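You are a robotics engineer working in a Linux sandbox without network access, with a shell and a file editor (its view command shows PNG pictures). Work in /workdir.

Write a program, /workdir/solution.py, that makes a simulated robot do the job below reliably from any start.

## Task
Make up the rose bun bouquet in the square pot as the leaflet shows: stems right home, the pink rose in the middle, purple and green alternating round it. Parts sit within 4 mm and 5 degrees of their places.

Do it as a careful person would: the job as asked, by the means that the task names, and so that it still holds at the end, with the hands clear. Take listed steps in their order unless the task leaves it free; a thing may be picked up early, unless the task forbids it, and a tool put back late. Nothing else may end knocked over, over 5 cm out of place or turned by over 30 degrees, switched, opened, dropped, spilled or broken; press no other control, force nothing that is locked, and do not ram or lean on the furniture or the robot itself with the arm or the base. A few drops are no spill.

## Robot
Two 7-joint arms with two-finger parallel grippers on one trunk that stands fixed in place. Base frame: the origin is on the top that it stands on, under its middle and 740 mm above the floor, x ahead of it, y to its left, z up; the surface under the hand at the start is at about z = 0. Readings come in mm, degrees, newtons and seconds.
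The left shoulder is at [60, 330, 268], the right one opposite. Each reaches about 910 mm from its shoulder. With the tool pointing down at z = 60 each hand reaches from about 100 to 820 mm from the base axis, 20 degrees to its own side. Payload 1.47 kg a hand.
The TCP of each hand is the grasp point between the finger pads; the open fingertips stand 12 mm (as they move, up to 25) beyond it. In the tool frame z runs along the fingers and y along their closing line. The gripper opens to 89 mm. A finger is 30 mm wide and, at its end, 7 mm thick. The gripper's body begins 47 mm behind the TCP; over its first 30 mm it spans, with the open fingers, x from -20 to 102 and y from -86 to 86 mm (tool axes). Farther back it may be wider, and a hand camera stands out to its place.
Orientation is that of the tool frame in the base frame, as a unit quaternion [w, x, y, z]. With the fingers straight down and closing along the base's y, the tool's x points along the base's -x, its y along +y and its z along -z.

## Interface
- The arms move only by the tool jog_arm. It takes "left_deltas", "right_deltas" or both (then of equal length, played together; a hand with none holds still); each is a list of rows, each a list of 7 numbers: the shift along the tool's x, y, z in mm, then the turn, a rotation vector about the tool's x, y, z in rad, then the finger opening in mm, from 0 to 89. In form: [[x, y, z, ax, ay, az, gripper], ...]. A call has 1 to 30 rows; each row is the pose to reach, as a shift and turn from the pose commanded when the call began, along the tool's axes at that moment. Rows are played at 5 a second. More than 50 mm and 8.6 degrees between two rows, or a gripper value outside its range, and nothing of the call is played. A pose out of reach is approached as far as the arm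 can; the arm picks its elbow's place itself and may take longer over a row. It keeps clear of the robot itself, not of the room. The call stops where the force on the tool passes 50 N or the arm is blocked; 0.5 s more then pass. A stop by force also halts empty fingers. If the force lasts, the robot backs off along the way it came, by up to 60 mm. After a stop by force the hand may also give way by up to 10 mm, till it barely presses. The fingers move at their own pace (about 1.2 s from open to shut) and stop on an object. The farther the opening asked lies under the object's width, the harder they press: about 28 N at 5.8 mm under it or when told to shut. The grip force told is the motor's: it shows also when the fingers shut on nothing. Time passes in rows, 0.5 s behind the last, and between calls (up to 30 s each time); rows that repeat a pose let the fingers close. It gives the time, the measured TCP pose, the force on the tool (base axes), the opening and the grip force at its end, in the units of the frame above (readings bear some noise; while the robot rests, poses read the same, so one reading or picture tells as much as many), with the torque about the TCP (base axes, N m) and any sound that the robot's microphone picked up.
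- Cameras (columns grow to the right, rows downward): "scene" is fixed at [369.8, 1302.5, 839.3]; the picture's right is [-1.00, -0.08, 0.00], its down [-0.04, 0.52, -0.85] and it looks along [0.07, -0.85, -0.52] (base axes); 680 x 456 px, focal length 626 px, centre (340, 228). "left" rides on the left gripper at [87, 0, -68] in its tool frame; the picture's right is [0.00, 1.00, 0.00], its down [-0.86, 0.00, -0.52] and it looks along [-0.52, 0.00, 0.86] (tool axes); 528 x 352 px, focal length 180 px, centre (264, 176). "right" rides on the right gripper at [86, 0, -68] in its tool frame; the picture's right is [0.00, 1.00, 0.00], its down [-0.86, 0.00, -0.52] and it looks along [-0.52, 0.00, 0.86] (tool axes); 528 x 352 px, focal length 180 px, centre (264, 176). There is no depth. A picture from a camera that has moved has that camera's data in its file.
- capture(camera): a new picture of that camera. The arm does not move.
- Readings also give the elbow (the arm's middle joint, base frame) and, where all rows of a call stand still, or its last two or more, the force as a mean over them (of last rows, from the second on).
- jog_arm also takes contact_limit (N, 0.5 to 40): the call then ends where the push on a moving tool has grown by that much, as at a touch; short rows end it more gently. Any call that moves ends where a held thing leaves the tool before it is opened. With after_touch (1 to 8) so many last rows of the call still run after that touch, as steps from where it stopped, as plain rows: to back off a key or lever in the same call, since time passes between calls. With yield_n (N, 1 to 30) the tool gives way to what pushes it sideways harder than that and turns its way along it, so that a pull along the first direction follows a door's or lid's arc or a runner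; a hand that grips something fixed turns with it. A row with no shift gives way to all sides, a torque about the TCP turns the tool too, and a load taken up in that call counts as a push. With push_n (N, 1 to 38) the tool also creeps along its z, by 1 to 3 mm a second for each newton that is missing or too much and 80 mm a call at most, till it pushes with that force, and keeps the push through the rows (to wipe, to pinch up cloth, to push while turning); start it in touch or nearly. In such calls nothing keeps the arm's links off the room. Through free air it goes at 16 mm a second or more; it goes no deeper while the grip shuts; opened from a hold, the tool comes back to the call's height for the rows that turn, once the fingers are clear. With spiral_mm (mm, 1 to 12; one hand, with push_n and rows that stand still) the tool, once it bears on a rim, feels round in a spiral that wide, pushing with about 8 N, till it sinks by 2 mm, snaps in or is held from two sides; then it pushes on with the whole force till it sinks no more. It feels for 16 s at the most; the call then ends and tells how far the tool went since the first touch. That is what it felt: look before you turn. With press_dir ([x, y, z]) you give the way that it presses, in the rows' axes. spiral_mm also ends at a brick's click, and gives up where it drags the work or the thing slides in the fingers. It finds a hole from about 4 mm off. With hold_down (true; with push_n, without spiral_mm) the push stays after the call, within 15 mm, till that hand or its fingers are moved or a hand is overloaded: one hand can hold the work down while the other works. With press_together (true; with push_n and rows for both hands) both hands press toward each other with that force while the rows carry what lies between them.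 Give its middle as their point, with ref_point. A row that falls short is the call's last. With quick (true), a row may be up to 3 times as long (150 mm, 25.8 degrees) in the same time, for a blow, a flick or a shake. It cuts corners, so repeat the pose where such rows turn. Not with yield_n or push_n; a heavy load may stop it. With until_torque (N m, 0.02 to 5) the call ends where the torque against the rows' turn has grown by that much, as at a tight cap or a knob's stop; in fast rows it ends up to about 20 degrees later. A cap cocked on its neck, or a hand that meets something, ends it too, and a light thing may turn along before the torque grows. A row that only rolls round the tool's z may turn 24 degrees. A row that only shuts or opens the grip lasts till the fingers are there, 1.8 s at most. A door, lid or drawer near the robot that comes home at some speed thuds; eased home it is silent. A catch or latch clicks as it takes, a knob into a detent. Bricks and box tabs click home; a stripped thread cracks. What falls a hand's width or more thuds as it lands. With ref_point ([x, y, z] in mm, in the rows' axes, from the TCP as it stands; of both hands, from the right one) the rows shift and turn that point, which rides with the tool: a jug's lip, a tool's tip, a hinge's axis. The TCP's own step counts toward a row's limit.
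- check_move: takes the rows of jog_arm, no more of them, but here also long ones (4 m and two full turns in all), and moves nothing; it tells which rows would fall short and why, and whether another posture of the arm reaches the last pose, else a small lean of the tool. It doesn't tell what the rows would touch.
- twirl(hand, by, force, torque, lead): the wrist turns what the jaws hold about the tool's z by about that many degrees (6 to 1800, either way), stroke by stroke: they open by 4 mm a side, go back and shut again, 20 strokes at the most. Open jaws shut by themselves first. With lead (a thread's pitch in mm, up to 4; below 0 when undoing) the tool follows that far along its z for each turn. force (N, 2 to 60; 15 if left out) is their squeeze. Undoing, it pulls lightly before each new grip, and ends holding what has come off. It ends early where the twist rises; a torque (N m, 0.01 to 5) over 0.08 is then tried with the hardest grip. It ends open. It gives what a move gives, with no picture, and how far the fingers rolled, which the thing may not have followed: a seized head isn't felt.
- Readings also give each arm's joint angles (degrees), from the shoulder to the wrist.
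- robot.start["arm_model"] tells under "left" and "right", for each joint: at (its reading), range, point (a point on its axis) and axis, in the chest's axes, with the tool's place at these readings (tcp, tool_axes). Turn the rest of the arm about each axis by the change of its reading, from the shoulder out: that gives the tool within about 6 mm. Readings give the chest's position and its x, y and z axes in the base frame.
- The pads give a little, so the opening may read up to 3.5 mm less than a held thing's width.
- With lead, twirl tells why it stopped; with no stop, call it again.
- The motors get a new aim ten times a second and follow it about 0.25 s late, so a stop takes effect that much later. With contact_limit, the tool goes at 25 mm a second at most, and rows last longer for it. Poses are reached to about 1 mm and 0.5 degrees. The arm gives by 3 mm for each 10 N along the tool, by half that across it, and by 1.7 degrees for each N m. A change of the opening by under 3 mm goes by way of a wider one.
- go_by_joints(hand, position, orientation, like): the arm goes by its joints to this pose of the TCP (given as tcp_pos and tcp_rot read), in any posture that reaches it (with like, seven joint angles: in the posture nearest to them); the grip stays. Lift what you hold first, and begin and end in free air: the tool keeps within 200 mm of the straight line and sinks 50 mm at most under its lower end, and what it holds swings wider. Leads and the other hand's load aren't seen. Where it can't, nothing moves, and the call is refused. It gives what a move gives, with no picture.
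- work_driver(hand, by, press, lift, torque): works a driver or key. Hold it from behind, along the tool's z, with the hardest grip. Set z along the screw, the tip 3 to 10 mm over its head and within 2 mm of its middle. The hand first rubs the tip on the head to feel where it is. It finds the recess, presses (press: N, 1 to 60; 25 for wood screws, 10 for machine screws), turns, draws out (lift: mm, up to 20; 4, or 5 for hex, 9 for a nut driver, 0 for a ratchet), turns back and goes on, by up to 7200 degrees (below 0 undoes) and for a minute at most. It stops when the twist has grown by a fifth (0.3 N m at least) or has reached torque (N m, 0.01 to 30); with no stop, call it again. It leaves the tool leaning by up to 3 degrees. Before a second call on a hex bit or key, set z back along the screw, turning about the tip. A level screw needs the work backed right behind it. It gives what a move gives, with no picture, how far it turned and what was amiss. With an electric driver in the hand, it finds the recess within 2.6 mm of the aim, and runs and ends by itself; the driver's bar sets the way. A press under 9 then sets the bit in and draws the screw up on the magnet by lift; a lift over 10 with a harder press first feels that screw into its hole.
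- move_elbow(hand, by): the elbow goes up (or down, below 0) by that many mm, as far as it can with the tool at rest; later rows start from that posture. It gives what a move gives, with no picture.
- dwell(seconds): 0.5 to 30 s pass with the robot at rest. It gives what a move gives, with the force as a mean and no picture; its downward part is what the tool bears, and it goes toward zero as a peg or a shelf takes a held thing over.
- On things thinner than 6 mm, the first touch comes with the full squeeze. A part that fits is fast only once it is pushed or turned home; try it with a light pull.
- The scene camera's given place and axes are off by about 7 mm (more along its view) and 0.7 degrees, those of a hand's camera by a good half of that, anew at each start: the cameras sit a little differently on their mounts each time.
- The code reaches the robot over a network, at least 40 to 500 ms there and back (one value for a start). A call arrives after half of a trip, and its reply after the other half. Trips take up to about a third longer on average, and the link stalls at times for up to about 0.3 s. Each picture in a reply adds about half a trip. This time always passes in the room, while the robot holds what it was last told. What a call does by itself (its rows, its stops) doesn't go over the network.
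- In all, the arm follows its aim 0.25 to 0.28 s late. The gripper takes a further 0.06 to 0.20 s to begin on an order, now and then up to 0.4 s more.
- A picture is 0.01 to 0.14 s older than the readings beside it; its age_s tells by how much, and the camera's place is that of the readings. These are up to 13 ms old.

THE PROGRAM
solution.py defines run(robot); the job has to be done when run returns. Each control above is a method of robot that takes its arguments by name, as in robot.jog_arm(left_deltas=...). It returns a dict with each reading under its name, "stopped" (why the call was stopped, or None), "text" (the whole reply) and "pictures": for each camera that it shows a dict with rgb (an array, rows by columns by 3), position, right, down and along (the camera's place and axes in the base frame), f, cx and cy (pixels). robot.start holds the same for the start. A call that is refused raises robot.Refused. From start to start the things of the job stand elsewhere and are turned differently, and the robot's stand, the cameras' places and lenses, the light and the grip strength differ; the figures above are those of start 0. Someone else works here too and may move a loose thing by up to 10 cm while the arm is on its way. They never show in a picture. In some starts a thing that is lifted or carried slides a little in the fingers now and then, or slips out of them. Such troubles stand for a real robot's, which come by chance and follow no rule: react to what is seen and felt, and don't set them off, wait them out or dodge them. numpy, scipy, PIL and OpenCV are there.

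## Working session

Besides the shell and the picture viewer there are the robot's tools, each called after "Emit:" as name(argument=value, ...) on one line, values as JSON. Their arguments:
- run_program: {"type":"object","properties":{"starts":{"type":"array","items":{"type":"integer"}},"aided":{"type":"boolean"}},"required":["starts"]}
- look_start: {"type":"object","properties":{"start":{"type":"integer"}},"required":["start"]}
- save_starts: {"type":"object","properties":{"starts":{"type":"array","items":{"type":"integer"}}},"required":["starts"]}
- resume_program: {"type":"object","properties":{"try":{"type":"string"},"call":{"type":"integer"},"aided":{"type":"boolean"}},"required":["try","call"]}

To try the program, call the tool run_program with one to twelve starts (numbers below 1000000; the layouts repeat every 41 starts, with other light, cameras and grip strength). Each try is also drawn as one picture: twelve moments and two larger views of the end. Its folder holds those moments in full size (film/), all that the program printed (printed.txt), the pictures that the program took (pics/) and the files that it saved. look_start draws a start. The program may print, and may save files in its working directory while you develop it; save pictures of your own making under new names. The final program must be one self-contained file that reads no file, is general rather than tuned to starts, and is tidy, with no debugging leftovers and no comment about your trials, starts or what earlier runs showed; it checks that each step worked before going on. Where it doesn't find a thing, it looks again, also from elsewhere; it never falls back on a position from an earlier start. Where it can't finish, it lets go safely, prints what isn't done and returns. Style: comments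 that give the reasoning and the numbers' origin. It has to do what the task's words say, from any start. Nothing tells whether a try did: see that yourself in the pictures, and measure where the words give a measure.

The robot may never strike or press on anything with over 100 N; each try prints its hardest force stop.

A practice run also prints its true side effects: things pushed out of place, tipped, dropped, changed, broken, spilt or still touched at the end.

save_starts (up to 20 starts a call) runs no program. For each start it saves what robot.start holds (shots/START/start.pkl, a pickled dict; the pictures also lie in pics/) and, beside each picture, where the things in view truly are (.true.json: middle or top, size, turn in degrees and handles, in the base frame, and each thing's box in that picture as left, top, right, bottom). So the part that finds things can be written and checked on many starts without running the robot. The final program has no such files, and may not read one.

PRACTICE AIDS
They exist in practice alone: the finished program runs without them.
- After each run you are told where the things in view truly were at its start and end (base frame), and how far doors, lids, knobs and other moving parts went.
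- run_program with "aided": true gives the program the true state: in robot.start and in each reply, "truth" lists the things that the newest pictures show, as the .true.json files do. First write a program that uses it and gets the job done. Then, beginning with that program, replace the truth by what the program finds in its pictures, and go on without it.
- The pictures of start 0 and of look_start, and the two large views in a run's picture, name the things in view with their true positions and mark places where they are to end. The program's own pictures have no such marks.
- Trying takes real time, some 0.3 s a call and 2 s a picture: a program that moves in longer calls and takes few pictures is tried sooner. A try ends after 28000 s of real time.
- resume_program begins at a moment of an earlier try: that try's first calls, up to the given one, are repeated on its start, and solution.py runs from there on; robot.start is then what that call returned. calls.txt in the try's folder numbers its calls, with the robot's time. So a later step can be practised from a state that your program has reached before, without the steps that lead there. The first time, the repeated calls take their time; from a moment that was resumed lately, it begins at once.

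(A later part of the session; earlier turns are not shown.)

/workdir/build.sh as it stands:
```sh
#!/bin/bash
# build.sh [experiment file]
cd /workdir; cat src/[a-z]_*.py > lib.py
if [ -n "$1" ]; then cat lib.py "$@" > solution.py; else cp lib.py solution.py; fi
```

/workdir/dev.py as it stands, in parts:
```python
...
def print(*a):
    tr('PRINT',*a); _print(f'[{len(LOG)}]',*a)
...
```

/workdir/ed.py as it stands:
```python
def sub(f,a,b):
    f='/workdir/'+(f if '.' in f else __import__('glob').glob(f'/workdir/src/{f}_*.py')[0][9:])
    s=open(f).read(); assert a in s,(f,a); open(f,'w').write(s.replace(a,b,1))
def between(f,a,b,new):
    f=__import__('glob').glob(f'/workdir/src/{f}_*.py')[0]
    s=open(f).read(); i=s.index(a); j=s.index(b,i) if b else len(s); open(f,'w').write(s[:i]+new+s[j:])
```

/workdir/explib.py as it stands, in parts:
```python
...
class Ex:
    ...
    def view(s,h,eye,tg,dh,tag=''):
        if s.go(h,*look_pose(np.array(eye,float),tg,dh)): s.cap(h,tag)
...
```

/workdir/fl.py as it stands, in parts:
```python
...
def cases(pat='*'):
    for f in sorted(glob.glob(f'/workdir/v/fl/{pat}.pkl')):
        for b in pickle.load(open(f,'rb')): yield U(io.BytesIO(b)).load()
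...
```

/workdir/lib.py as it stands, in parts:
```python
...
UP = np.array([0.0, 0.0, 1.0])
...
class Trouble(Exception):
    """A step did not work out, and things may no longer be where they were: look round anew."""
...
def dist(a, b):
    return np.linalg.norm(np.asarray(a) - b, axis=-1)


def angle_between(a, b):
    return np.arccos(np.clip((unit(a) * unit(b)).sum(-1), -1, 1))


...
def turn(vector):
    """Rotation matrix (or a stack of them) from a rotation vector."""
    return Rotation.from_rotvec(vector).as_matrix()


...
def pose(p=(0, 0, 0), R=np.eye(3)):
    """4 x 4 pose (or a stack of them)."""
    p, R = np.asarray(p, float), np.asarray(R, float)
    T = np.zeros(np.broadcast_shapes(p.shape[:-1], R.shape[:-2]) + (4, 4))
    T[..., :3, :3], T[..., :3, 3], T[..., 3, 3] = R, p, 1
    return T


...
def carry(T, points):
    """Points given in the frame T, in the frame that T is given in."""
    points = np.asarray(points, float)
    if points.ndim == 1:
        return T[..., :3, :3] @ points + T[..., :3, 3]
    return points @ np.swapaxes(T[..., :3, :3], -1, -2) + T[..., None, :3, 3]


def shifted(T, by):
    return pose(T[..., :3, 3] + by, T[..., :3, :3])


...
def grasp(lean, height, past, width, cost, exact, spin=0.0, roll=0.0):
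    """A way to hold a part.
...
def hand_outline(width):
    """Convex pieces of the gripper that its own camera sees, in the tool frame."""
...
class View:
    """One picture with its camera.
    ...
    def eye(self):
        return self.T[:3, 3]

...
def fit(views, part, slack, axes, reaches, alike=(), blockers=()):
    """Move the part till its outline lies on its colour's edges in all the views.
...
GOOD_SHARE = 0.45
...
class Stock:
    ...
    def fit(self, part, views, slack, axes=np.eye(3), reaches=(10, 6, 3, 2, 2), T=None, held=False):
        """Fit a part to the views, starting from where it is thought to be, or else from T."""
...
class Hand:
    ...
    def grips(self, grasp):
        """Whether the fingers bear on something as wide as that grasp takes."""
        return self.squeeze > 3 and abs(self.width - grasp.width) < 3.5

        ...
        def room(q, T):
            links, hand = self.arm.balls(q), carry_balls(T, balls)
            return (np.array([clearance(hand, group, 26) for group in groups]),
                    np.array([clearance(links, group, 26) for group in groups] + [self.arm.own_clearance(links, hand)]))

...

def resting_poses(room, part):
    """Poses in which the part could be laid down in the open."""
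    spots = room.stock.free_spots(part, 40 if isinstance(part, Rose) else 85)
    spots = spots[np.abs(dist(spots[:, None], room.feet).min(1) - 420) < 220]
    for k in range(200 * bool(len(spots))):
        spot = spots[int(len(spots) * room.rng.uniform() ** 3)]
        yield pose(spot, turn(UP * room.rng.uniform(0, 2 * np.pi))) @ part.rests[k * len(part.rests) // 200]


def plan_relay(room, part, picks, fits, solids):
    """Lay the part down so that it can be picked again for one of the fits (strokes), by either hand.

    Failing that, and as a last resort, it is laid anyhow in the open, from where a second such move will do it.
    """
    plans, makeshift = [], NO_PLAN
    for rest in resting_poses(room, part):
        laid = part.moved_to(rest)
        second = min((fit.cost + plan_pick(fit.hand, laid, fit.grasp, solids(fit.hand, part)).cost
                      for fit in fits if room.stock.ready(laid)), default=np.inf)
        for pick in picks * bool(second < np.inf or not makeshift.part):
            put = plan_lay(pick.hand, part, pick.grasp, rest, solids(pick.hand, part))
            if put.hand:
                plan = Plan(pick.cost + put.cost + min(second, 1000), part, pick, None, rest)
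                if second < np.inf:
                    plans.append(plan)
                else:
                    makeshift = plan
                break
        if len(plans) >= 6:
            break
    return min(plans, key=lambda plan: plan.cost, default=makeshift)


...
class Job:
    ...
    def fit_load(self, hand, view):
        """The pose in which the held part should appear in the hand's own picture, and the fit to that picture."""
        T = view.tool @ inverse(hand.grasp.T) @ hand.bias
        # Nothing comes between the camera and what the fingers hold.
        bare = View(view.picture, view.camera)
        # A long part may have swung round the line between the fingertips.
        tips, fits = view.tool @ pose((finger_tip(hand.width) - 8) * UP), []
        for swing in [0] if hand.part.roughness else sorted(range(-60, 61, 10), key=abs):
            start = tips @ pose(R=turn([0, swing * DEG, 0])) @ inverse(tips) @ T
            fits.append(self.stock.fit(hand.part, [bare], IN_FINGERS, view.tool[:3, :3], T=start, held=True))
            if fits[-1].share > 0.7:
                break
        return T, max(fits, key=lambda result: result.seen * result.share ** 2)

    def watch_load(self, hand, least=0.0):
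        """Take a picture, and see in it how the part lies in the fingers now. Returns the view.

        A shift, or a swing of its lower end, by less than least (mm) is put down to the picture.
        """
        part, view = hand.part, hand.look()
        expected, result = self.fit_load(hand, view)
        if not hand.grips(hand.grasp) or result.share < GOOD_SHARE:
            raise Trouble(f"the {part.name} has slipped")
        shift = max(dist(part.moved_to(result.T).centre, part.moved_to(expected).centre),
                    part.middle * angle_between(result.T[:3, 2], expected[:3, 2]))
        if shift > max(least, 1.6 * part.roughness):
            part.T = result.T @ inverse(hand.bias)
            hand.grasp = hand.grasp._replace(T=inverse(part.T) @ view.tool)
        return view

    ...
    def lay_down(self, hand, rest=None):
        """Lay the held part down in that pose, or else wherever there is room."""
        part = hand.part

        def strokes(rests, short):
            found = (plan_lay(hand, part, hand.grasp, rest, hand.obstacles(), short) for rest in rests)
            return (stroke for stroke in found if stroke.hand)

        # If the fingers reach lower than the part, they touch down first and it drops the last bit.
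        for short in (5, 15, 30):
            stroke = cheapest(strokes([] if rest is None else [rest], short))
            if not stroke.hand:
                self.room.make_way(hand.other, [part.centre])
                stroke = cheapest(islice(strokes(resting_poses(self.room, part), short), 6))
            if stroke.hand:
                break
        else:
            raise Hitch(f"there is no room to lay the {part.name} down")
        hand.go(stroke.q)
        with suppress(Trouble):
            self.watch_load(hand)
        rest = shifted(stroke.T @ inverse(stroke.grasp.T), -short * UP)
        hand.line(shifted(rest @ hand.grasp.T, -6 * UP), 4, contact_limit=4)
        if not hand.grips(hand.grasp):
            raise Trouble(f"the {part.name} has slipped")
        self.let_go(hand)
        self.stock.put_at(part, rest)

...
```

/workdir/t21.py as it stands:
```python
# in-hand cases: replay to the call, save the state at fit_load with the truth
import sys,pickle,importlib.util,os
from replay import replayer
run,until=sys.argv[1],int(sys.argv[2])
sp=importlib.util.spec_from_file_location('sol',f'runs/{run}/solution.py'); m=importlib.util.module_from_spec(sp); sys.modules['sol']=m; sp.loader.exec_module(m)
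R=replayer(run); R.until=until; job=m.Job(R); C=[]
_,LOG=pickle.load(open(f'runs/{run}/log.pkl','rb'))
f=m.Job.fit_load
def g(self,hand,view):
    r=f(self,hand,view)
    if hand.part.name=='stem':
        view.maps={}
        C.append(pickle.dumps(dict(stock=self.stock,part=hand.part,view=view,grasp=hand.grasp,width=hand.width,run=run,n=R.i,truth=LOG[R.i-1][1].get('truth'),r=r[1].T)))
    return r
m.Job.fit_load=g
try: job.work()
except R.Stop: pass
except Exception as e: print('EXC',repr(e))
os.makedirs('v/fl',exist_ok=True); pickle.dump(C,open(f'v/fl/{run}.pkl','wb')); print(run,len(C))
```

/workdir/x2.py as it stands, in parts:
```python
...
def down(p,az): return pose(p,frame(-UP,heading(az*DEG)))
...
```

View /workdir/v/a.png

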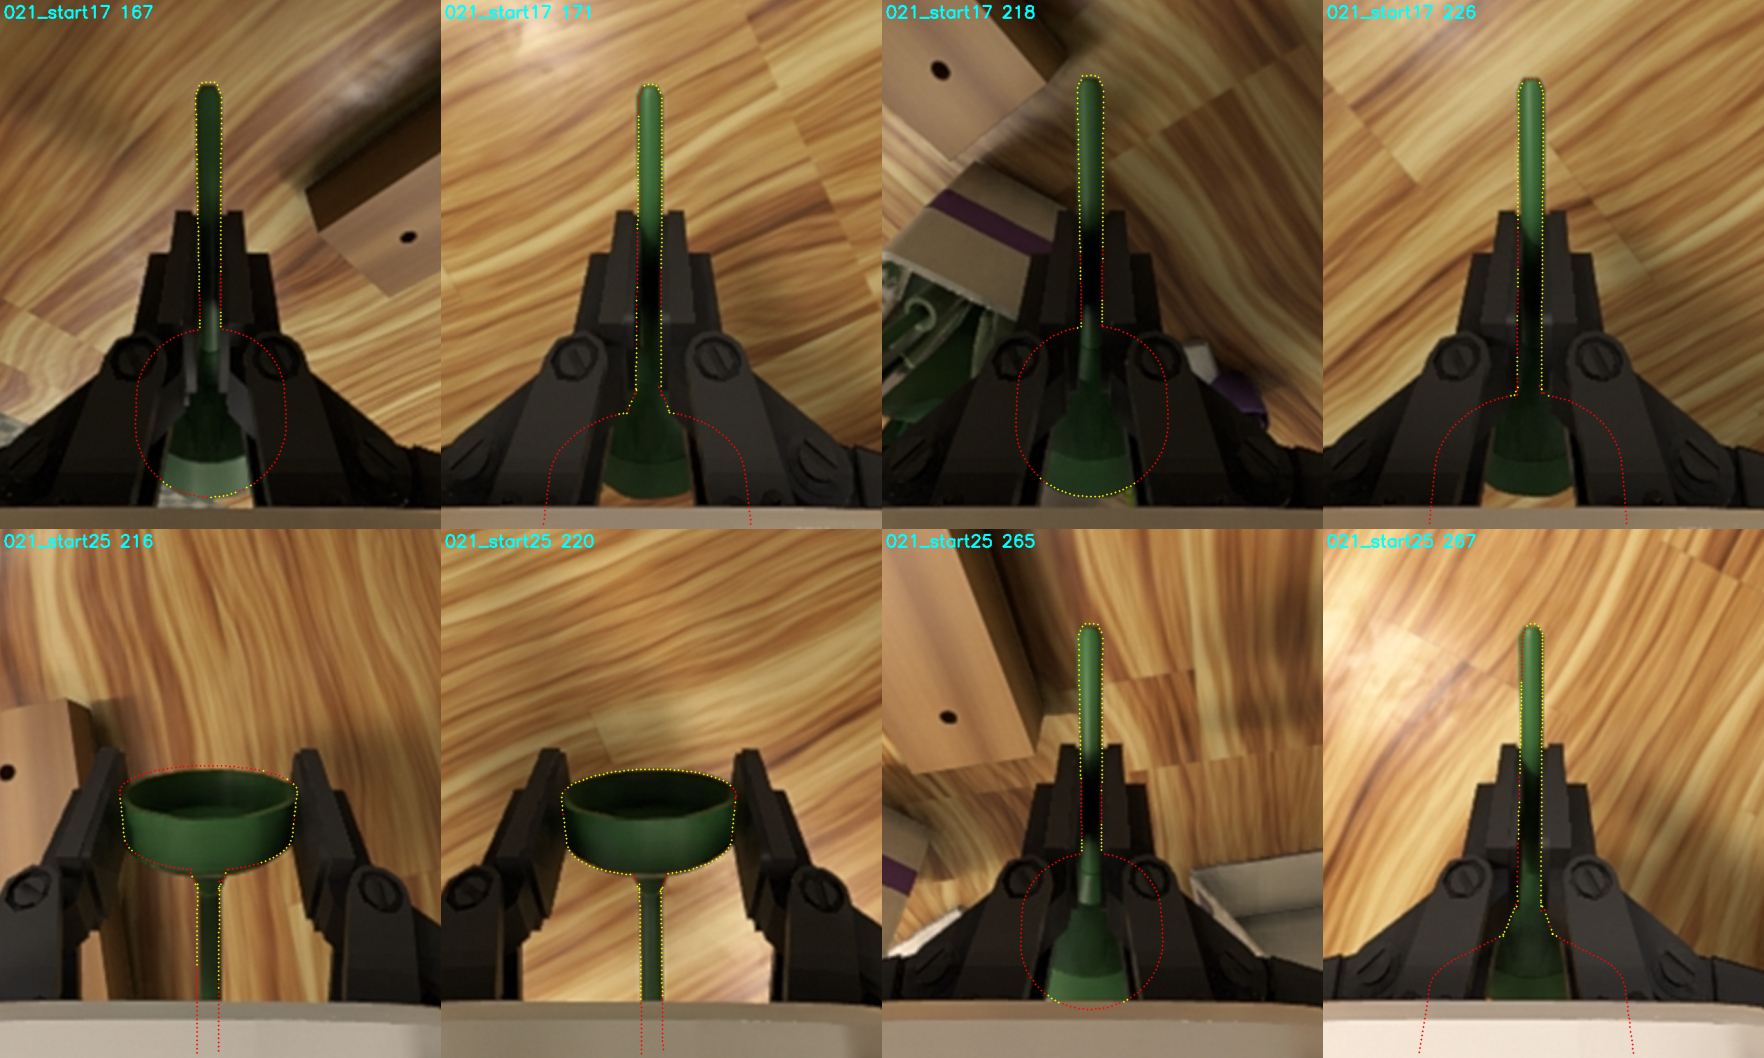

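```bash
cd /workdir && cat > e_.py <<'E'
from ed import *
sub('m','''        # Nothing comes between the camera and what the fingers hold.
        bare = View(view.picture, view.camera)
''','''        # Held for fitting, the part lies between the camera and the fingers; held otherwise, partly behind them.
        bare = View(view.picture, view.camera, () if hand.grasp.exact else hand_outline(hand.width))
''')
sub('m','''        return T, max(fits, key=lambda result: result.seen * result.share ** 2)
''','''        # Seen end on, a cup fits many poses; the further one is turned, the better it has to fit.
        return T, max(fits, key=lambda result: result.seen * result.share ** 2
                      / (1 + angle_between(result.T[:3, 2], T[:3, 2])))
''')
sub('m','''        if not hand.grips(hand.grasp) or result.share < GOOD_SHARE:
            raise Trouble(f"the {part.name} has slipped")
''','''        if not hand.grips(hand.grasp) or (result.share < GOOD_SHARE and hand.grasp.exact):
            raise Trouble(f"the {part.name} has slipped")
''')
sub('m','''        if shift > max(least, 1.6 * part.roughness):
''','''        if shift > max(least, 1.6 * part.roughness) and result.share >= GOOD_SHARE:
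''')
sub('m','''        # If the fingers reach lower than the part, they touch down first and it drops the last bit.
        for short in (5, 15, 30):
''','''        # If the fingers reach lower than the part, they touch down first and it drops the last bit.
        # The last resort is to set it down as it hangs from fingers that point straight down.
        hanging = pose(R=np.diag([1.0, -1, -1]) @ hand.grasp.T[:3, :3].T)
        hanging = shifted(hanging, -carry(hanging, np.vstack(part.shape))[:, 2].min() * UP)
        for short, rests in ((5, part.rests), (15, part.rests), (30, part.rests), (30, [hanging])):
''')
sub('m','resting_poses(self.room, part), short), 6))','resting_poses(self.room, part, rests), short), 6))')
sub('k','''def resting_poses(room, part):
    """Poses in which the part could be laid down in the open."""''','''def resting_poses(room, part, rests):
    """Poses in which the part could be laid down in the open, in each of these ways in turn."""''')
sub('k','@ part.rests[k * len(part.rests) // 200]','@ rests[k * len(rests) // 200]')
sub('k','for rest in resting_poses(room, part):','for rest in resting_poses(room, part, part.rests):')
E
python3 e_.py && ./build.sh dev.py && python3 t21.py 021_start22 306 && python3 t21.py 021_start23 230 && python3 t21.py 021_start3 260 && cat > t22.py <<'E'
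from fl import *
class H: pass
for c in cases():
    h=H(); h.part,h.grasp,h.width,h.bias=c['part'],c['grasp'],c['width'],np.eye(4)
    j=Job.__new__(Job); j.room=H(); j.room.stock=c['stock']
    T,r=j.fit_load(h,c['view'])
    ts=[t for t in c['truth'] if 'cupped' in t['name']]
    def e(T):
        p=carry(T,57.5*UP); t=min(ts,key=lambda t:dist(t['centre'],p)); return f"e{dist(t['centre'],p):.0f} t{np.degrees(angle_between(T[:3,2],UP)):.0f}/{t['tilt']}"
    if not h.grasp.exact or dist(T[:3,3],r.T[:3,3])>3: print(c['run'],c['n'],h.grasp.exact,round(h.width),'exp',e(T),'old',e(c['r']),'new',e(r.T),f'{r.share:.2f}/{r.seen}')
E
python3 t22.py; grep -v '^     ' v/svtest.txt | grep -v '\[\]' | cut -c1-200; grep '^     ' v/svtest.txt | tr -s ' ' | tr '\n' '|'
```

```text
[0] Setback: the pot is not to be found.
[0] Setback: the pot is not to be found.
[0] Setback: there is no room to lay the stem down.
021_start22 4
021_start23 11
021_start3 15
021_start17 167 False 7 exp e0 t78/78 old e12 t53/78 new e1 t79/78 1.00/51
021_start17 171 False 7 exp e12 t78/102 old e12 t88/102 new e18 t85/102 1.00/58
021_start17 218 False 7 exp e1 t78/78 old e13 t61/78 new e4 t80/78 1.00/53
021_start17 226 False 7 exp e12 t78/95 old e13 t71/95 new e15 t81/95 1.00/60
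021_start22 306 False 52 exp e1 t78/78 old e86 t167/78 new e2 t83/78 0.59/123
021_start23 214 False 16 exp e10 t77/70 old e3 t76/70 new e5 t72/70 0.78/140
021_start23 217 False 16 exp e3 t78/74 old e1 t75/74 new e3 t75/74 0.85/140
021_start25 216 False 54 exp e2 t77/78 old e4 t77/78 new e5 t76/78 0.96/112
021_start25 220 False 54 exp e2 t78/79 old e1 t79/79 new e4 t78/79 0.95/111
021_start25 265 False 7 exp e1 t77/78 old e11 t41/78 new e2 t80/78 1.00/47
021_start25 267 False 7 exp e10 t78/114 old e8 t97/114 new e19 t87/114 1.00/58
021_start3 162 True 54 exp e2 t78/78 old e1 t78/78 new e1 t78/78 0.95/226
021_start3 190 False 54 exp e1 t78/78 old e1 t78/78 new e3 t80/78 0.73/110
021_start3 194 False 54 exp e1 t78/77 old e1 t77/77 new e1 t76/77 0.92/102
021_start3 214 True 54 exp e1 t23/23 old e5 t23/23 new e5 t23/23 0.87/221
021_start3 244 False 16 exp e9 t78/71 old e6 t71/71 new e8 t72/71 0.81/137
021_start3 249 False 16 exp e5 t78/77 old e1 t77/77 new e1 t77/77 1.00/141
013_start26_714 14 50s ['pot', 'holder', 'stem'] ste 1(0.51/658) ste 7(0.47/856) gre 6(0.91/201) gre 1(0.53/462) pur 2(1.00/210) pur 2(0.98/383) pin 1(0.98/236)
019_start25_471 30 32s ['stem'] hol* 1 pot* 1 ste* 2 ste* 1 ste* 0 gre* 3 gre* 3 pur 10(0.89/764) pur 0(0.99/529) pin 1(0.99/673)
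 bun board 4/0 stem rack 2/0| bun board 2/0 stem rack 1/0| bun board 4/0 stem rack 2/0| bun board 4/0 stem rack 1/0| bun board 4/0 stem rack 2/0| bun board 4/0 stem rack 1/1| bun board 4/0 stem rack 2/0| bun board 4/0 stem rack 2/0| bun board 2/0| bun board 1/-1 stem rack 1/1| bun board 1/0 stem rack 1/0| bun board 0/0 stem rack 1/-0| bun board 0/0 stem rack 1/-0| bun board 0/0 stem rack 1/-0| bun board 0/0 stem rack 1/-0| bun board 2/0 stem rack 1/-0| bun board 2/0 stem rack 1/-0| bun board 2/0 stem rack 1/-0| bun board 2/0 stem rack 1/-0| bun board 0/0 stem rack 1/-1| bun board 1/-1 stem rack 2/0| bun board 1/-1 stem rack 1/0| bun board 1/0 stem rack 0/0| bun board 1/0 stem rack 0/0| bun board 1/-2 stem rack 0/0| bun board 1/0 stem rack 0/0| bun board 1/0 stem rack 0/0| bun board 1/0 stem rack 0/0| bun board 1/0 stem rack 0/0| bun board 1/0 stem rack 0/0| bun board 1/0 stem rack 0/0| bun board 1/0 stem rack 0/0| bun board 2/0 stem rack 0/0| bun board 0/0 stem rack 1/0| bun board 0/0 stem rack 1/0| bun board 0/0 stem rack 1/1| bun board 1/0 stem rack 1/0| bun board 1/0 stem rack 1/0| bun board 1/0 stem rack 2/0| bun board 2/0| bun board 0/0| bun board 0/0 stem rack 3/0| bun board 0/0 stem rack 1/0| bun board 0/0 stem rack 1/0| bun board 0/0 stem rack 1/0| bun board 0/0 stem rack 1/0| bun board 0/0 stem rack 1/0| bun board 0/0 stem rack 1/0| bun board 0/0 stem rack 1/0| bun board 0/0 stem rack 1/0| bun board 0/0 stem rack 1/0| bun board 0/0 stem rack 1/0|
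```

```bash
cd /workdir && grep -v '  pic' runs/021_start3/trace.txt | cut -c1-200 | awk -F'[][]' '$2>=196 && $2<=228'; for s in 3 17 25 23 24; do python3 final.py 021_start$s; done; grep -h -E "leant|REFUSED|thud" runs/021_*/trace.txt | cut -c1-330
```

```text
[197] inspect 
[197] plan_transfer -> stem [307.4 668.8  24.1] cost 5.0 left 35/53 open 71 direct 1.7s
[202]     fit stem 2 A 0.91/367 moved [5.9 0.7 0.1] 4.4 err [ 0.1 -0.5  0.2] tilt 77.8/78
[202]     fit stem 2 A 0.91/367 moved [5.9 0.7 0.1] 4.4 err [ 0.1 -0.5  0.2] tilt 77.8/78
[202] plan_transfer -> stem [313.3 669.5  24.2] cost 7.1 left 35/53 open 71 direct 0.9s
[202] pick 
[205]     fit stem 1 S 0.97/149 moved [-0.4  0.9 -0. ] 0.1 err [-0.1  0.4  0.2] tilt 77.8/78
[206]    jog_arm left [311.4, 684.9, 33.7] F [-0.4, -0.7, -1.2] w 70.9 0.0 
[207]     fit stem 1 S 0.97/233 moved [-0.4  0.8 -0.1] 0.2 err [-0.1  0.3  0.1] tilt 77.8/78
[210]     fit stem 1 H 0.93/230 moved [-0.   0.1 -1.2] 0.1 err [-0.2  0.4 -1.2] tilt 78.1/78
[210] fit 
[214]     fit stem 1 H 0.87/221 moved [-2.4  1.6  0.1] 1.2 err [-4.1  2.6  0.8] tilt 23.4/23
[214]     fit holder 1 S 0.91/98 moved [ 0.5 -0.2 -0. ] 0.5 err [ 0.6  0.3 -0.3] tilt 0.1/0
[214] insert 
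[216]    jog_arm left [258.2, 124.7, 206.3] F [-0.1, 0.0, 0.5] w 54.4 28.1 
[217]     fit stem 1 H 0.87/141 moved [ 0.4 -0.1 -0.1] 0.2 err [-3.4  2.4  0.2] tilt 22.4/22
[217]     fit holder 1 S 0.69/292 moved [ 0.3 -1.   0.2] 0.5 err [ 0.3 -0.6 -0.1] tilt 0.0/0
[219]    jog_arm left [258.9, 130.7, 196.8] F [-0.7, -0.9, 0.9] w 54.4 28.1 ['stopped in row 4 (left hand): touch']
[222]    jog_arm left [254.5, 144.9, 167.8] F [0.5, -1.0, 0.1] w 54.4 28.2 ['stopped in row 15 (left hand): touch']
[223]    jog_arm left [256.2, 144.3, 167.1] F [-0.3, -2.2, 12.0] w 54.4 27.5 
[225] inspect 
021_start3 holder [-0.6  0.8 84. ] yaw 1.0 tilt 0 | pin r2.2 side0.0 z217.0 t0 | cup r42.3 side-0.9 z114.0 t22 | pur r68.5 side-1.5 z173.0 t22 | cup r42.4 side0.1 z114.0 t22 | gre r67.9 side1.6 z173.0 t22 | cup r42.4 side0.1 z114.0 t22 | pur r67.9 side1.6 z173.0 t22 | cup r42.4 side0.1 z114.0 t22 | gre r67.6 side-0.4 z173.0 t22
021_start17 holder [-1.3 -0.6 84. ] yaw 0.0 tilt 0 | pin r1.4 side0.0 z217.0 t0 | cup r42.2 side0.5 z114.0 t22 | pur r69.5 side0.2 z173.0 t22 | cup r42.2 side0.5 z114.0 t22 | gre r68.2 side0.7 z173.0 t22 | cup r42.2 side0.5 z114.0 t22 | pur r68.5 side-0.2 z173.0 t22 | cup r42.5 side-0.4 z114.0 t22 | gre r69.1 side1.1 z173.0 t22
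021_start25 holder [ 1.   0.2 84. ] yaw 0.0 tilt 0 | pin r2.0 side0.0 z217.0 t0 | cup r42.4 side0.3 z114.0 t22 | pur r68.2 side1.0 z173.0 t22 | cup r42.4 side0.3 z114.0 t22 | gre r68.8 side-1.8 z173.0 t22 | cup r41.6 side0.9 z114.0 t22 | pur r69.1 side0.5 z173.0 t22 | cup r42.4 side0.3 z114.0 t22 | gre r68.2 side1.0 z173.0 t22
021_start23 holder [-1.4 -0.3 84. ] yaw -1.0 tilt 0 | pin r1.4 side0.0 z217.0 t0 | cup r42.2 side0.2 z114.0 t22 | pur r68.9 side0.7 z173.0 t22 | cup r42.4 side-0.8 z114.0 t22 | gre r68.2 side-0.5 z173.0 t22 | cup r42.2 side0.2 z114.0 t22 | pur r69.1 side-0.3 z173.0 t22 | cup r42.0 side1.2 z114.0 t22 | gre r68.4 side2.6 z173.0 t22
021_start24 holder [ 0.  0. 84.] yaw 1.0 tilt 0 | pin r2.2 side0.0 z217.0 t0 | cup r42.1 side-0.0 z114.0 t22 | pur r68.3 side0.1 z173.0 t22 | cup r42.1 side-0.0 z114.0 t22 | gre r68.3 side0.1 z173.0 t22 | cup r42.1 side-0.0 z114.0 t22 | pur r68.6 side-0.8 z173.0 t22 | cup r42.1 side-0.0 z114.0 t22 | gre r68.6 side-0.8 z173.0 t22
[220] REFUSED go_by_joints it found no way there; nothing moved {'hand': 'left', 'position': [38.4, 707.6, 124.2], 'orientation': [-0.1, 0.3, 0.9, 0.0], 'like': [-95.3, 11.2, 16.7, 123.4, 152.4, -41.5, -96.2]}
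[220] REFUSED go_by_joints it found no way there; nothing moved {'hand': 'left', 'position': [165.1, 815.8, 172.8], 'orientation': [-0.1, 0.4, 0.8, 0.3], 'like': [-67.0, 5.4, 5.0, 129.2, 116.8, -18.9, -61.5]}
[95] REFUSED go_by_joints it found no way there; nothing moved {'hand': 'right', 'position': [304.2, 178.5, 389.1], 'orientation': [0.4, -0.4, 0.8, -0.0], 'like': [78.4, -5.0, -1.9, 112.0, -52.4, 52.6, -125.5]}
[95] REFUSED go_by_joints it found no way there; nothing moved {'hand': 'right', 'position': [452.3, 227.5, 299.0], 'orientation': [-0.0, 0.8, 0.5, 0.2], 'like': [58.3, 22.2, -1.0, 85.6, -13.0, 47.9, 3.7]}
[97] REFUSED go_by_joints it found no way there; nothing moved {'hand': 'right', 'position': [304.2, 178.5, 389.1], 'orientation': [0.4, -0.4, 0.8, -0.0], 'like': [78.4, -5.0, -1.9, 112.0, -52.4, 52.6, -125.5]}
[127] REFUSED go_by_joints it found no way there; nothing moved {'hand': 'left', 'position': [515.2, 117.2, 312.5], 'orientation': [-0.1, 0.9, 0.4, -0.3], 'like': [7.6, 40.8, 14.7, 49.0, 14.3, 123.8, 71.1]}
[153] REFUSED go_by_joints it found no way there; nothing moved {'hand': 'left', 'position': [541.3, 295.1, 389.3], 'orientation': [0.2, 0.7, 0.6, -0.4], 'like': [-15.9, 29.1, -0.9, 62.6, 43.8, 124.4, 75.3]}
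```

Emit:
run_program(starts=[22,27,28,29,50,63,66,67], aided=true)

```text
start 22: the program ran to its end; ended at 718 s after 416 calls; force stops 0; side effects: none; picture: runs/022_start22/film.png
truly, at the start (base frame, mm): square gift pot middle [382.0, 196.0, 44.0], turned -127.0 degrees; stem holder middle [487.0, 339.0, 82.0], turned 155.0 degrees; pink steamed rose middle [230.0, -49.0, 29.0], turned -113.0 degrees; cupped stem middle [777.0, 221.0, 15.0], turned 27.0 degrees; purple steamed rose middle [216.0, 39.0, 29.0], turned -113.0 degrees; cupped stem middle [639.0, 260.0, 66.0], turned -137.0 degrees; green steamed rose middle [87.0, 81.0, 21.0], turned -102.0 degrees; cupped stem middle [665.0, 33.0, 15.0], turned 114.0 degrees; purple steamed rose middle [303.0, 2.0, 29.0], turned 27.0 degrees; cupped stem middle [547.0, 88.0, 15.0], turned -84.0 degrees; green steamed rose middle [244.0, -136.0, 29.0], turned 97.0 degrees; leaflet middle [429.0, -237.0, 133.0], turned -126.0 degrees; bun board middle [230.0, -49.0, 4.0], turned -113.0 degrees
truly, at the end (base frame, mm): square gift pot middle [382.0, 196.0, 44.0], turned -127.0 degrees; stem holder middle [382.0, 195.0, 128.0], turned 53.0 degrees; pink steamed rose middle [382.0, 194.0, 217.0], turned -70.0 degrees; cupped stem middle [376.0, 236.0, 114.0], turned -38.0 degrees; purple steamed rose middle [373.0, 262.0, 173.0], turned -13.0 degrees; cupped stem middle [340.0, 188.0, 114.0], turned -161.0 degrees; green steamed rose middle [314.0, 183.0, 173.0], turned -99.0 degrees; cupped stem middle [388.0, 153.0, 114.0], turned -168.0 degrees; purple steamed rose middle [392.0, 127.0, 173.0], turned -4.0 degrees; cupped stem middle [424.0, 201.0, 114.0], turned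 79.0 degrees; green steamed rose middle [450.0, 206.0, 173.0], turned 152.0 degrees; leaflet middle [429.0, -237.0, 133.0], turned -126.0 degrees; ball of twine middle [225.0, -508.0, 35.0], turned -135.0 degrees; stem rack middle [608.0, 230.0, 20.0], turned -137.0 degrees
[416] The bouquet is made up.
cpu 93

start 27: the program ran to its end; ended at 1026 s after 536 calls; force stops 0; side effects: none; picture: runs/022_start27/film.png
truly, at the start (base frame, mm): square gift pot middle [549.0, 278.0, 44.0], turned -137.0 degrees; stem holder middle [460.0, 477.0, 82.0], turned 86.0 degrees; pink steamed rose middle [349.0, -30.0, 29.0], turned -135.0 degrees; cupped stem middle [830.0, 412.0, 15.0], turned 53.0 degrees; purple steamed rose middle [317.0, 82.0, 25.0], turned 33.0 degrees; cupped stem middle [802.0, 225.0, 15.0], turned 116.0 degrees; green steamed rose middle [225.0, -14.0, 25.0], turned -151.0 degrees; cupped stem middle [678.0, 262.0, 66.0], turned -136.0 degrees; purple steamed rose middle [436.0, -11.0, 29.0], turned 5.0 degrees; cupped stem middle [653.0, 40.0, 15.0], turned 96.0 degrees; green steamed rose middle [329.0, -117.0, 29.0], turned 75.0 degrees; leaflet middle [496.0, -230.0, 133.0], turned -135.0 degrees; bun board middle [349.0, -30.0, 4.0], turned -135.0 degrees
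truly, at the end (base frame, mm): square gift pot middle [549.0, 278.0, 44.0], turned -137.0 degrees; stem holder middle [549.0, 277.0, 128.0], turned 43.0 degrees; pink steamed rose middle [349.0, -30.0, 29.0], turned -135.0 degrees; cupped stem middle [830.0, 412.0, 15.0], turned 53.0 degrees; purple steamed rose middle [317.0, 82.0, 25.0], turned 33.0 degrees; cupped stem middle [508.0, 279.0, 114.0], turned 131.0 degrees; green steamed rose middle [225.0, -14.0, 25.0], turned -151.0 degrees; cupped stem middle [592.0, 275.0, 114.0], turned 25.0 degrees; purple steamed rose middle [436.0, -11.0, 29.0], turned 5.0 degrees; cupped stem middle [548.0, 235.0, 114.0], turned 150.0 degrees; green steamed rose middle [329.0, -117.0, 29.0], turned 75.0 degrees; leaflet middle [496.0, -230.0, 133.0], turned -135.0 degrees; ball of twine middle [296.0, -437.0, 35.0], turned -135.0 degrees; bun board middle [349.0, -30.0, 4.0], turned -135.0 degrees
[249] Setback: the stem is not to be found.
[304] Setback: there is no way to get a stem into its place.
[308] Setback: there is no way to get a stem into its place.
[398] Setback: there is no way to get a stem into its place.
[404] Setback: there is no way to get a stem into its place.
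[410] Setback: there is no way to get a stem into its place.
[463] Setback: there is no way to get a stem into its place.
[468] Setback: there is no way to get a stem into its place.
[472] Setback: there is no way to get a stem into its place.
[521] Setback: there is no way to get a stem into its place.
[526] Setback: there is no way to get a stem into its place.
[532] Setback: there is no way to get a stem into its place.
[536] Not done: 1 x stem, 2 x green rose, 2 x purple rose, 1 x pink rose.
cpu 200

start 28: the program ran to its end; ended at 633 s after 381 calls; force stops 0; side effects: none; picture: runs/022_start28/film.png
truly, at the start (base frame, mm): square gift pot middle [427.0, 99.0, 44.0], turned -177.0 degrees; stem holder middle [351.0, 361.0, 82.0], turned 44.0 degrees; pink steamed rose middle [264.0, -75.0, 29.0], turned -115.0 degrees; cupped stem middle [755.0, 406.0, 15.0], turned 180.0 degrees; purple steamed rose middle [252.0, 13.0, 29.0], turned -115.0 degrees; cupped stem middle [688.0, 144.0, 66.0], turned -144.0 degrees; green steamed rose middle [190.0, -123.0, 29.0], turned -45.0 degrees; cupped stem middle [618.0, 92.0, 66.0], turned -144.0 degrees; purple steamed rose middle [362.0, -39.0, 29.0], turned 36.0 degrees; cupped stem middle [550.0, 44.0, 66.0], turned -144.0 degrees; green steamed rose middle [275.0, -163.0, 29.0], turned 95.0 degrees; leaflet middle [444.0, -267.0, 133.0], turned -137.0 degrees; stem rack middle [653.0, 118.0, 20.0], turned -144.0 degrees; bun board middle [264.0, -75.0, 4.0], turned -115.0 degrees
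truly, at the end (base frame, mm): square gift pot middle [427.0, 99.0, 44.0], turned -177.0 degrees; stem holder middle [427.0, 99.0, 128.0], turned 3.0 degrees; pink steamed rose middle [427.0, 99.0, 217.0], turned -82.0 degrees; cupped stem middle [456.0, 131.0, 114.0], turned 36.0 degrees; purple steamed rose middle [472.0, 151.0, 173.0], turned -68.0 degrees; cupped stem middle [396.0, 128.0, 114.0], turned 70.0 degrees; green steamed rose middle [478.0, 54.0, 173.0], turned -5.0 degrees; cupped stem middle [399.0, 68.0, 114.0], turned -175.0 degrees; purple steamed rose middle [381.0, 49.0, 173.0], turned 14.0 degrees; cupped stem middle [459.0, 71.0, 114.0], turned -164.0 degrees; green steamed rose middle [377.0, 146.0, 173.0], turned 141.0 degrees; leaflet middle [444.0, -267.0, 133.0], turned -137.0 degrees; stem rack middle [653.0, 118.0, 20.0], turned -144.0 degrees
[381] The bouquet is made up.
cpu 83

start 29: the program ran to its end; ended at 743 s after 443 calls; force stops 0; side effects: none; picture: runs/022_start29/film.png
truly, at the start (base frame, mm): square gift pot middle [405.0, 250.0, 44.0], turned -56.0 degrees; stem holder middle [479.0, 466.0, 82.0], turned -62.0 degrees; pink steamed rose middle [333.0, -11.0, 29.0], turned -145.0 degrees; cupped stem middle [847.0, 363.0, 15.0], turned -178.0 degrees; purple steamed rose middle [325.0, 81.0, 29.0], turned -39.0 degrees; cupped stem middle [765.0, 267.0, 35.0], turned 43.0 degrees; green steamed rose middle [245.0, -16.0, 29.0], turned -75.0 degrees; cupped stem middle [666.0, 186.0, 66.0], turned -117.0 degrees; purple steamed rose middle [422.0, -6.0, 29.0], turned -5.0 degrees; cupped stem middle [628.0, 113.0, 66.0], turned -117.0 degrees; green steamed rose middle [299.0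, -93.0, 29.0], turned 65.0 degrees; leaflet middle [508.0, -186.0, 133.0], turned -136.0 degrees; bun board middle [333.0, -11.0, 4.0], turned -145.0 degrees
truly, at the end (base frame, mm): square gift pot middle [405.0, 250.0, 44.0], turned -56.0 degrees; stem holder middle [406.0, 250.0, 128.0], turned -56.0 degrees; pink steamed rose middle [405.0, 250.0, 217.0], turned -61.0 degrees; cupped stem middle [397.0, 209.0, 114.0], turned -140.0 degrees; purple steamed rose middle [420.0, 317.0, 173.0], turned -30.0 degrees; cupped stem middle [414.0, 291.0, 114.0], turned 96.0 degrees; green steamed rose middle [473.0, 236.0, 173.0], turned -16.0 degrees; cupped stem middle [447.0, 242.0, 114.0], turned 170.0 degrees; purple steamed rose middle [392.0, 183.0, 173.0], turned -47.0 degrees; cupped stem middle [364.0, 258.0, 114.0], turned -7.0 degrees; green steamed rose middle [338.0, 263.0, 173.0], turned 156.0 degrees; stem rack middle [685.0, 226.0, 20.0], turned -117.0 degrees; bun board middle [333.0, -11.0, 4.0], turned -145.0 degrees
[352] Setback: the left hand fell short (stopped in row 8 (left hand): the held thing left the tool; the commanded pose is now the measured one).
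[353] Setback: the left hand has lost its load.
[443] The bouquet is made up.
cpu 98

start 50: the program ran to its end; ended at 1045 s after 590 calls; force stops 0; side effects: none; picture: runs/022_start50/film.png
truly, at the start (base frame, mm): square gift pot middle [384.0, 242.0, 44.0], turned -43.0 degrees; stem holder middle [297.0, 72.0, 82.0], turned -154.0 degrees; pink steamed rose middle [584.0, 423.0, 29.0], turned 56.0 degrees; cupped stem middle [-32.0, 194.0, 15.0], turned -167.0 degrees; purple steamed rose middle [621.0, 332.0, 29.0], turned 149.0 degrees; cupped stem middle [138.0, 172.0, 66.0], turned 44.0 degrees; green steamed rose middle [677.0, 454.0, 29.0], turned -107.0 degrees; cupped stem middle [200.0, 233.0, 66.0], turned 44.0 degrees; purple steamed rose middle [484.0, 397.0, 29.0], turned 151.0 degrees; cupped stem middle [304.0, 340.0, 15.0], turned -116.0 degrees; green steamed rose middle [588.0, 511.0, 29.0], turned -94.0 degrees; leaflet middle [403.0, 645.0, 133.0], turned 40.0 degrees; stem rack middle [168.0, 203.0, 20.0], turned 44.0 degrees; bun board middle [584.0, 423.0, 4.0], turned 56.0 degrees
truly, at the end (base frame, mm): square gift pot middle [384.0, 242.0, 44.0], turned -43.0 degrees; stem holder middle [383.0, 242.0, 128.0], turned 47.0 degrees; pink steamed rose middle [385.0, 241.0, 217.0], turned 38.0 degrees; cupped stem middle [385.0, 200.0, 114.0], turned 99.0 degrees; purple steamed rose middle [385.0, 174.0, 173.0], turned 76.0 degrees; cupped stem middle [341.0, 241.0, 114.0], turned -67.0 degrees; green steamed rose middle [314.0, 241.0, 173.0], turned 135.0 degrees; cupped stem middle [381.0, 284.0, 114.0], turned 161.0 degrees; purple steamed rose middle [381.0, 311.0, 173.0], turned 168.0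 degrees; cupped stem middle [425.0, 244.0, 114.0], turned -102.0 degrees; green steamed rose middle [451.0, 246.0, 173.0], turned -151.0 degrees; bun board middle [584.0, 423.0, 4.0], turned 56.0 degrees
[201] Setback: the left arm was stopped: stopped (left hand): the held thing left the tool; the commanded pose is now the measured one.
[202] Setback: the left hand has lost its load.
[335] Setback: the left arm was stopped: stopped (left hand): the held thing left the tool; the commanded pose is now the measured one.
[336] Setback: the left hand has lost its load.
[590] The bouquet is made up.
cpu 143

start 63: the program ran to its end; ended at 815 s after 445 calls; force stops 0; side effects: none; picture: runs/022_start63/film.png
truly, at the start (base frame, mm): square gift pot middle [382.0, 196.0, 44.0], turned -127.0 degrees; stem holder middle [487.0, 339.0, 82.0], turned 155.0 degrees; pink steamed rose middle [230.0, -49.0, 29.0], turned -113.0 degrees; cupped stem middle [777.0, 221.0, 15.0], turned 27.0 degrees; purple steamed rose middle [216.0, 39.0, 29.0], turned -113.0 degrees; cupped stem middle [639.0, 260.0, 66.0], turned -137.0 degrees; green steamed rose middle [87.0, 81.0, 21.0], turned -102.0 degrees; cupped stem middle [665.0, 33.0, 15.0], turned 114.0 degrees; purple steamed rose middle [303.0, 2.0, 29.0], turned 27.0 degrees; cupped stem middle [547.0, 88.0, 15.0], turned -84.0 degrees; green steamed rose middle [244.0, -136.0, 29.0], turned 97.0 degrees; leaflet middle [429.0, -237.0, 133.0], turned -126.0 degrees; stem rack middle [608.0, 229.0, 20.0], turned -137.0 degrees; bun board middle [230.0, -49.0, 4.0], turned -113.0 degrees
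truly, at the end (base frame, mm): square gift pot middle [382.0, 196.0, 44.0], turned -127.0 degrees; stem holder middle [383.0, 196.0, 128.0], turned 143.0 degrees; pink steamed rose middle [384.0, 194.0, 217.0], turned -69.0 degrees; cupped stem middle [425.0, 202.0, 114.0], turned -115.0 degrees; purple steamed rose middle [394.0, 128.0, 173.0], turned -112.0 degrees; cupped stem middle [378.0, 238.0, 114.0], turned -179.0 degrees; green steamed rose middle [316.0, 186.0, 173.0], turned -154.0 degrees; cupped stem middle [390.0, 154.0, 114.0], turned -73.0 degrees; purple steamed rose middle [374.0, 264.0, 173.0], turned 52.0 degrees; cupped stem middle [342.0, 190.0, 114.0], turned 150.0 degrees; green steamed rose middle [451.0, 205.0, 173.0], turned 114.0 degrees; leaflet middle [429.0, -237.0, 133.0], turned -126.0 degrees; stem rack middle [608.0, 229.0, 20.0], turned -137.0 degrees
[340] Setback: the purple rose has shifted.
[445] The bouquet is made up.
cpu 102

start 66: the program ran to its end; ended at 835 s after 405 calls; force stops 0; side effects: none; picture: runs/022_start66/film.png
truly, at the start (base frame, mm): square gift pot middle [452.0, 230.0, 44.0], turned -11.0 degrees; stem holder middle [583.0, 532.0, 82.0], turned 29.0 degrees; pink steamed rose middle [292.0, 26.0, 29.0], turned -102.0 degrees; cupped stem middle [845.0, 494.0, 15.0], turned -130.0 degrees; purple steamed rose middle [287.0, 304.0, 21.0], turned 172.0 degrees; cupped stem middle [819.0, 267.0, 15.0], turned 124.0 degrees; green steamed rose middle [230.0, -37.0, 29.0], turned -32.0 degrees; cupped stem middle [756.0, 261.0, 35.0], turned -14.0 degrees; purple steamed rose middle [354.0, 90.0, 29.0], turned 38.0 degrees; cupped stem middle [683.0, 158.0, 15.0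], turned -55.0 degrees; green steamed rose middle [322.0, -57.0, 29.0], turned 108.0 degrees; leaflet middle [491.0, -242.0, 133.0], turned -131.0 degrees; bun board middle [292.0, 26.0, 4.0], turned -102.0 degrees; stem rack middle [720.0, 298.0, 20.0], turned -135.0 degrees
truly, at the end (base frame, mm): square gift pot middle [452.0, 230.0, 44.0], turned -11.0 degrees; stem holder middle [453.0, 230.0, 128.0], turned -11.0 degrees; pink steamed rose middle [454.0, 229.0, 217.0], turned -65.0 degrees; cupped stem middle [476.0, 195.0, 114.0], turned -151.0 degrees; purple steamed rose middle [491.0, 173.0, 173.0], turned 121.0 degrees; cupped stem middle [430.0, 265.0, 114.0], turned 0.0 degrees; green steamed rose middle [510.0, 269.0, 173.0], turned 27.0 degrees; cupped stem middle [488.0, 254.0, 114.0], turned 135.0 degrees; purple steamed rose middle [416.0, 288.0, 173.0], turned 103.0 degrees; cupped stem middle [418.0, 207.0, 114.0], turned 176.0 degrees; green steamed rose middle [395.0, 193.0, 173.0], turned 141.0 degrees; leaflet middle [491.0, -242.0, 133.0], turned -131.0 degrees; bun board middle [292.0, 26.0, 4.0], turned -102.0 degrees
[405] The bouquet is made up.
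cpu 91

start 67: the program ran to its end; ended at 693 s after 374 calls; force stops 0; side effects: none; picture: runs/022_start67/film.png
truly, at the start (base frame, mm): square gift pot middle [264.0, 85.0, 44.0], turned -51.0 degrees; stem holder middle [278.0, 321.0, 82.0], turned 163.0 degrees; pink steamed rose middle [399.0, -222.0, 29.0], turned -93.0 degrees; cupped stem middle [503.0, 478.0, 15.0], turned 19.0 degrees; purple steamed rose middle [137.0, -27.0, 21.0], turned 33.0 degrees; cupped stem middle [572.0, 166.0, 15.0], turned -160.0 degrees; green steamed rose middle [347.0, -294.0, 29.0], turned -23.0 degrees; cupped stem middle [454.0, 261.0, 66.0], turned -91.0 degrees; purple steamed rose middle [450.0, -150.0, 29.0], turned 47.0 degrees; cupped stem middle [452.0, 179.0, 66.0], turned -91.0 degrees; green steamed rose middle [441.0, -299.0, 29.0], turned 117.0 degrees; bun board middle [399.0, -222.0, 4.0], turned -93.0 degrees; leaflet middle [652.0, -165.0, 133.0], turned -84.0 degrees
truly, at the end (base frame, mm): square gift pot middle [264.0, 85.0, 44.0], turned -51.0 degrees; stem holder middle [265.0, 85.0, 128.0], turned -141.0 degrees; pink steamed rose middle [263.0, 86.0, 217.0], turned -45.0 degrees; cupped stem middle [260.0, 43.0, 114.0], turned 176.0 degrees; purple steamed rose middle [333.0, 79.0, 173.0], turned -13.0 degrees; cupped stem middle [306.0, 81.0, 114.0], turned -65.0 degrees; green steamed rose middle [258.0, 17.0, 173.0], turned -16.0 degrees; cupped stem middle [269.0, 127.0, 114.0], turned 20.0 degrees; purple steamed rose middle [196.0, 91.0, 173.0], turned 149.0 degrees; cupped stem middle [223.0, 89.0, 114.0], turned -60.0 degrees; green steamed rose middle [271.0, 153.0, 173.0], turned 171.0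 degrees
[374] The bouquet is made up.
cpu 74
```

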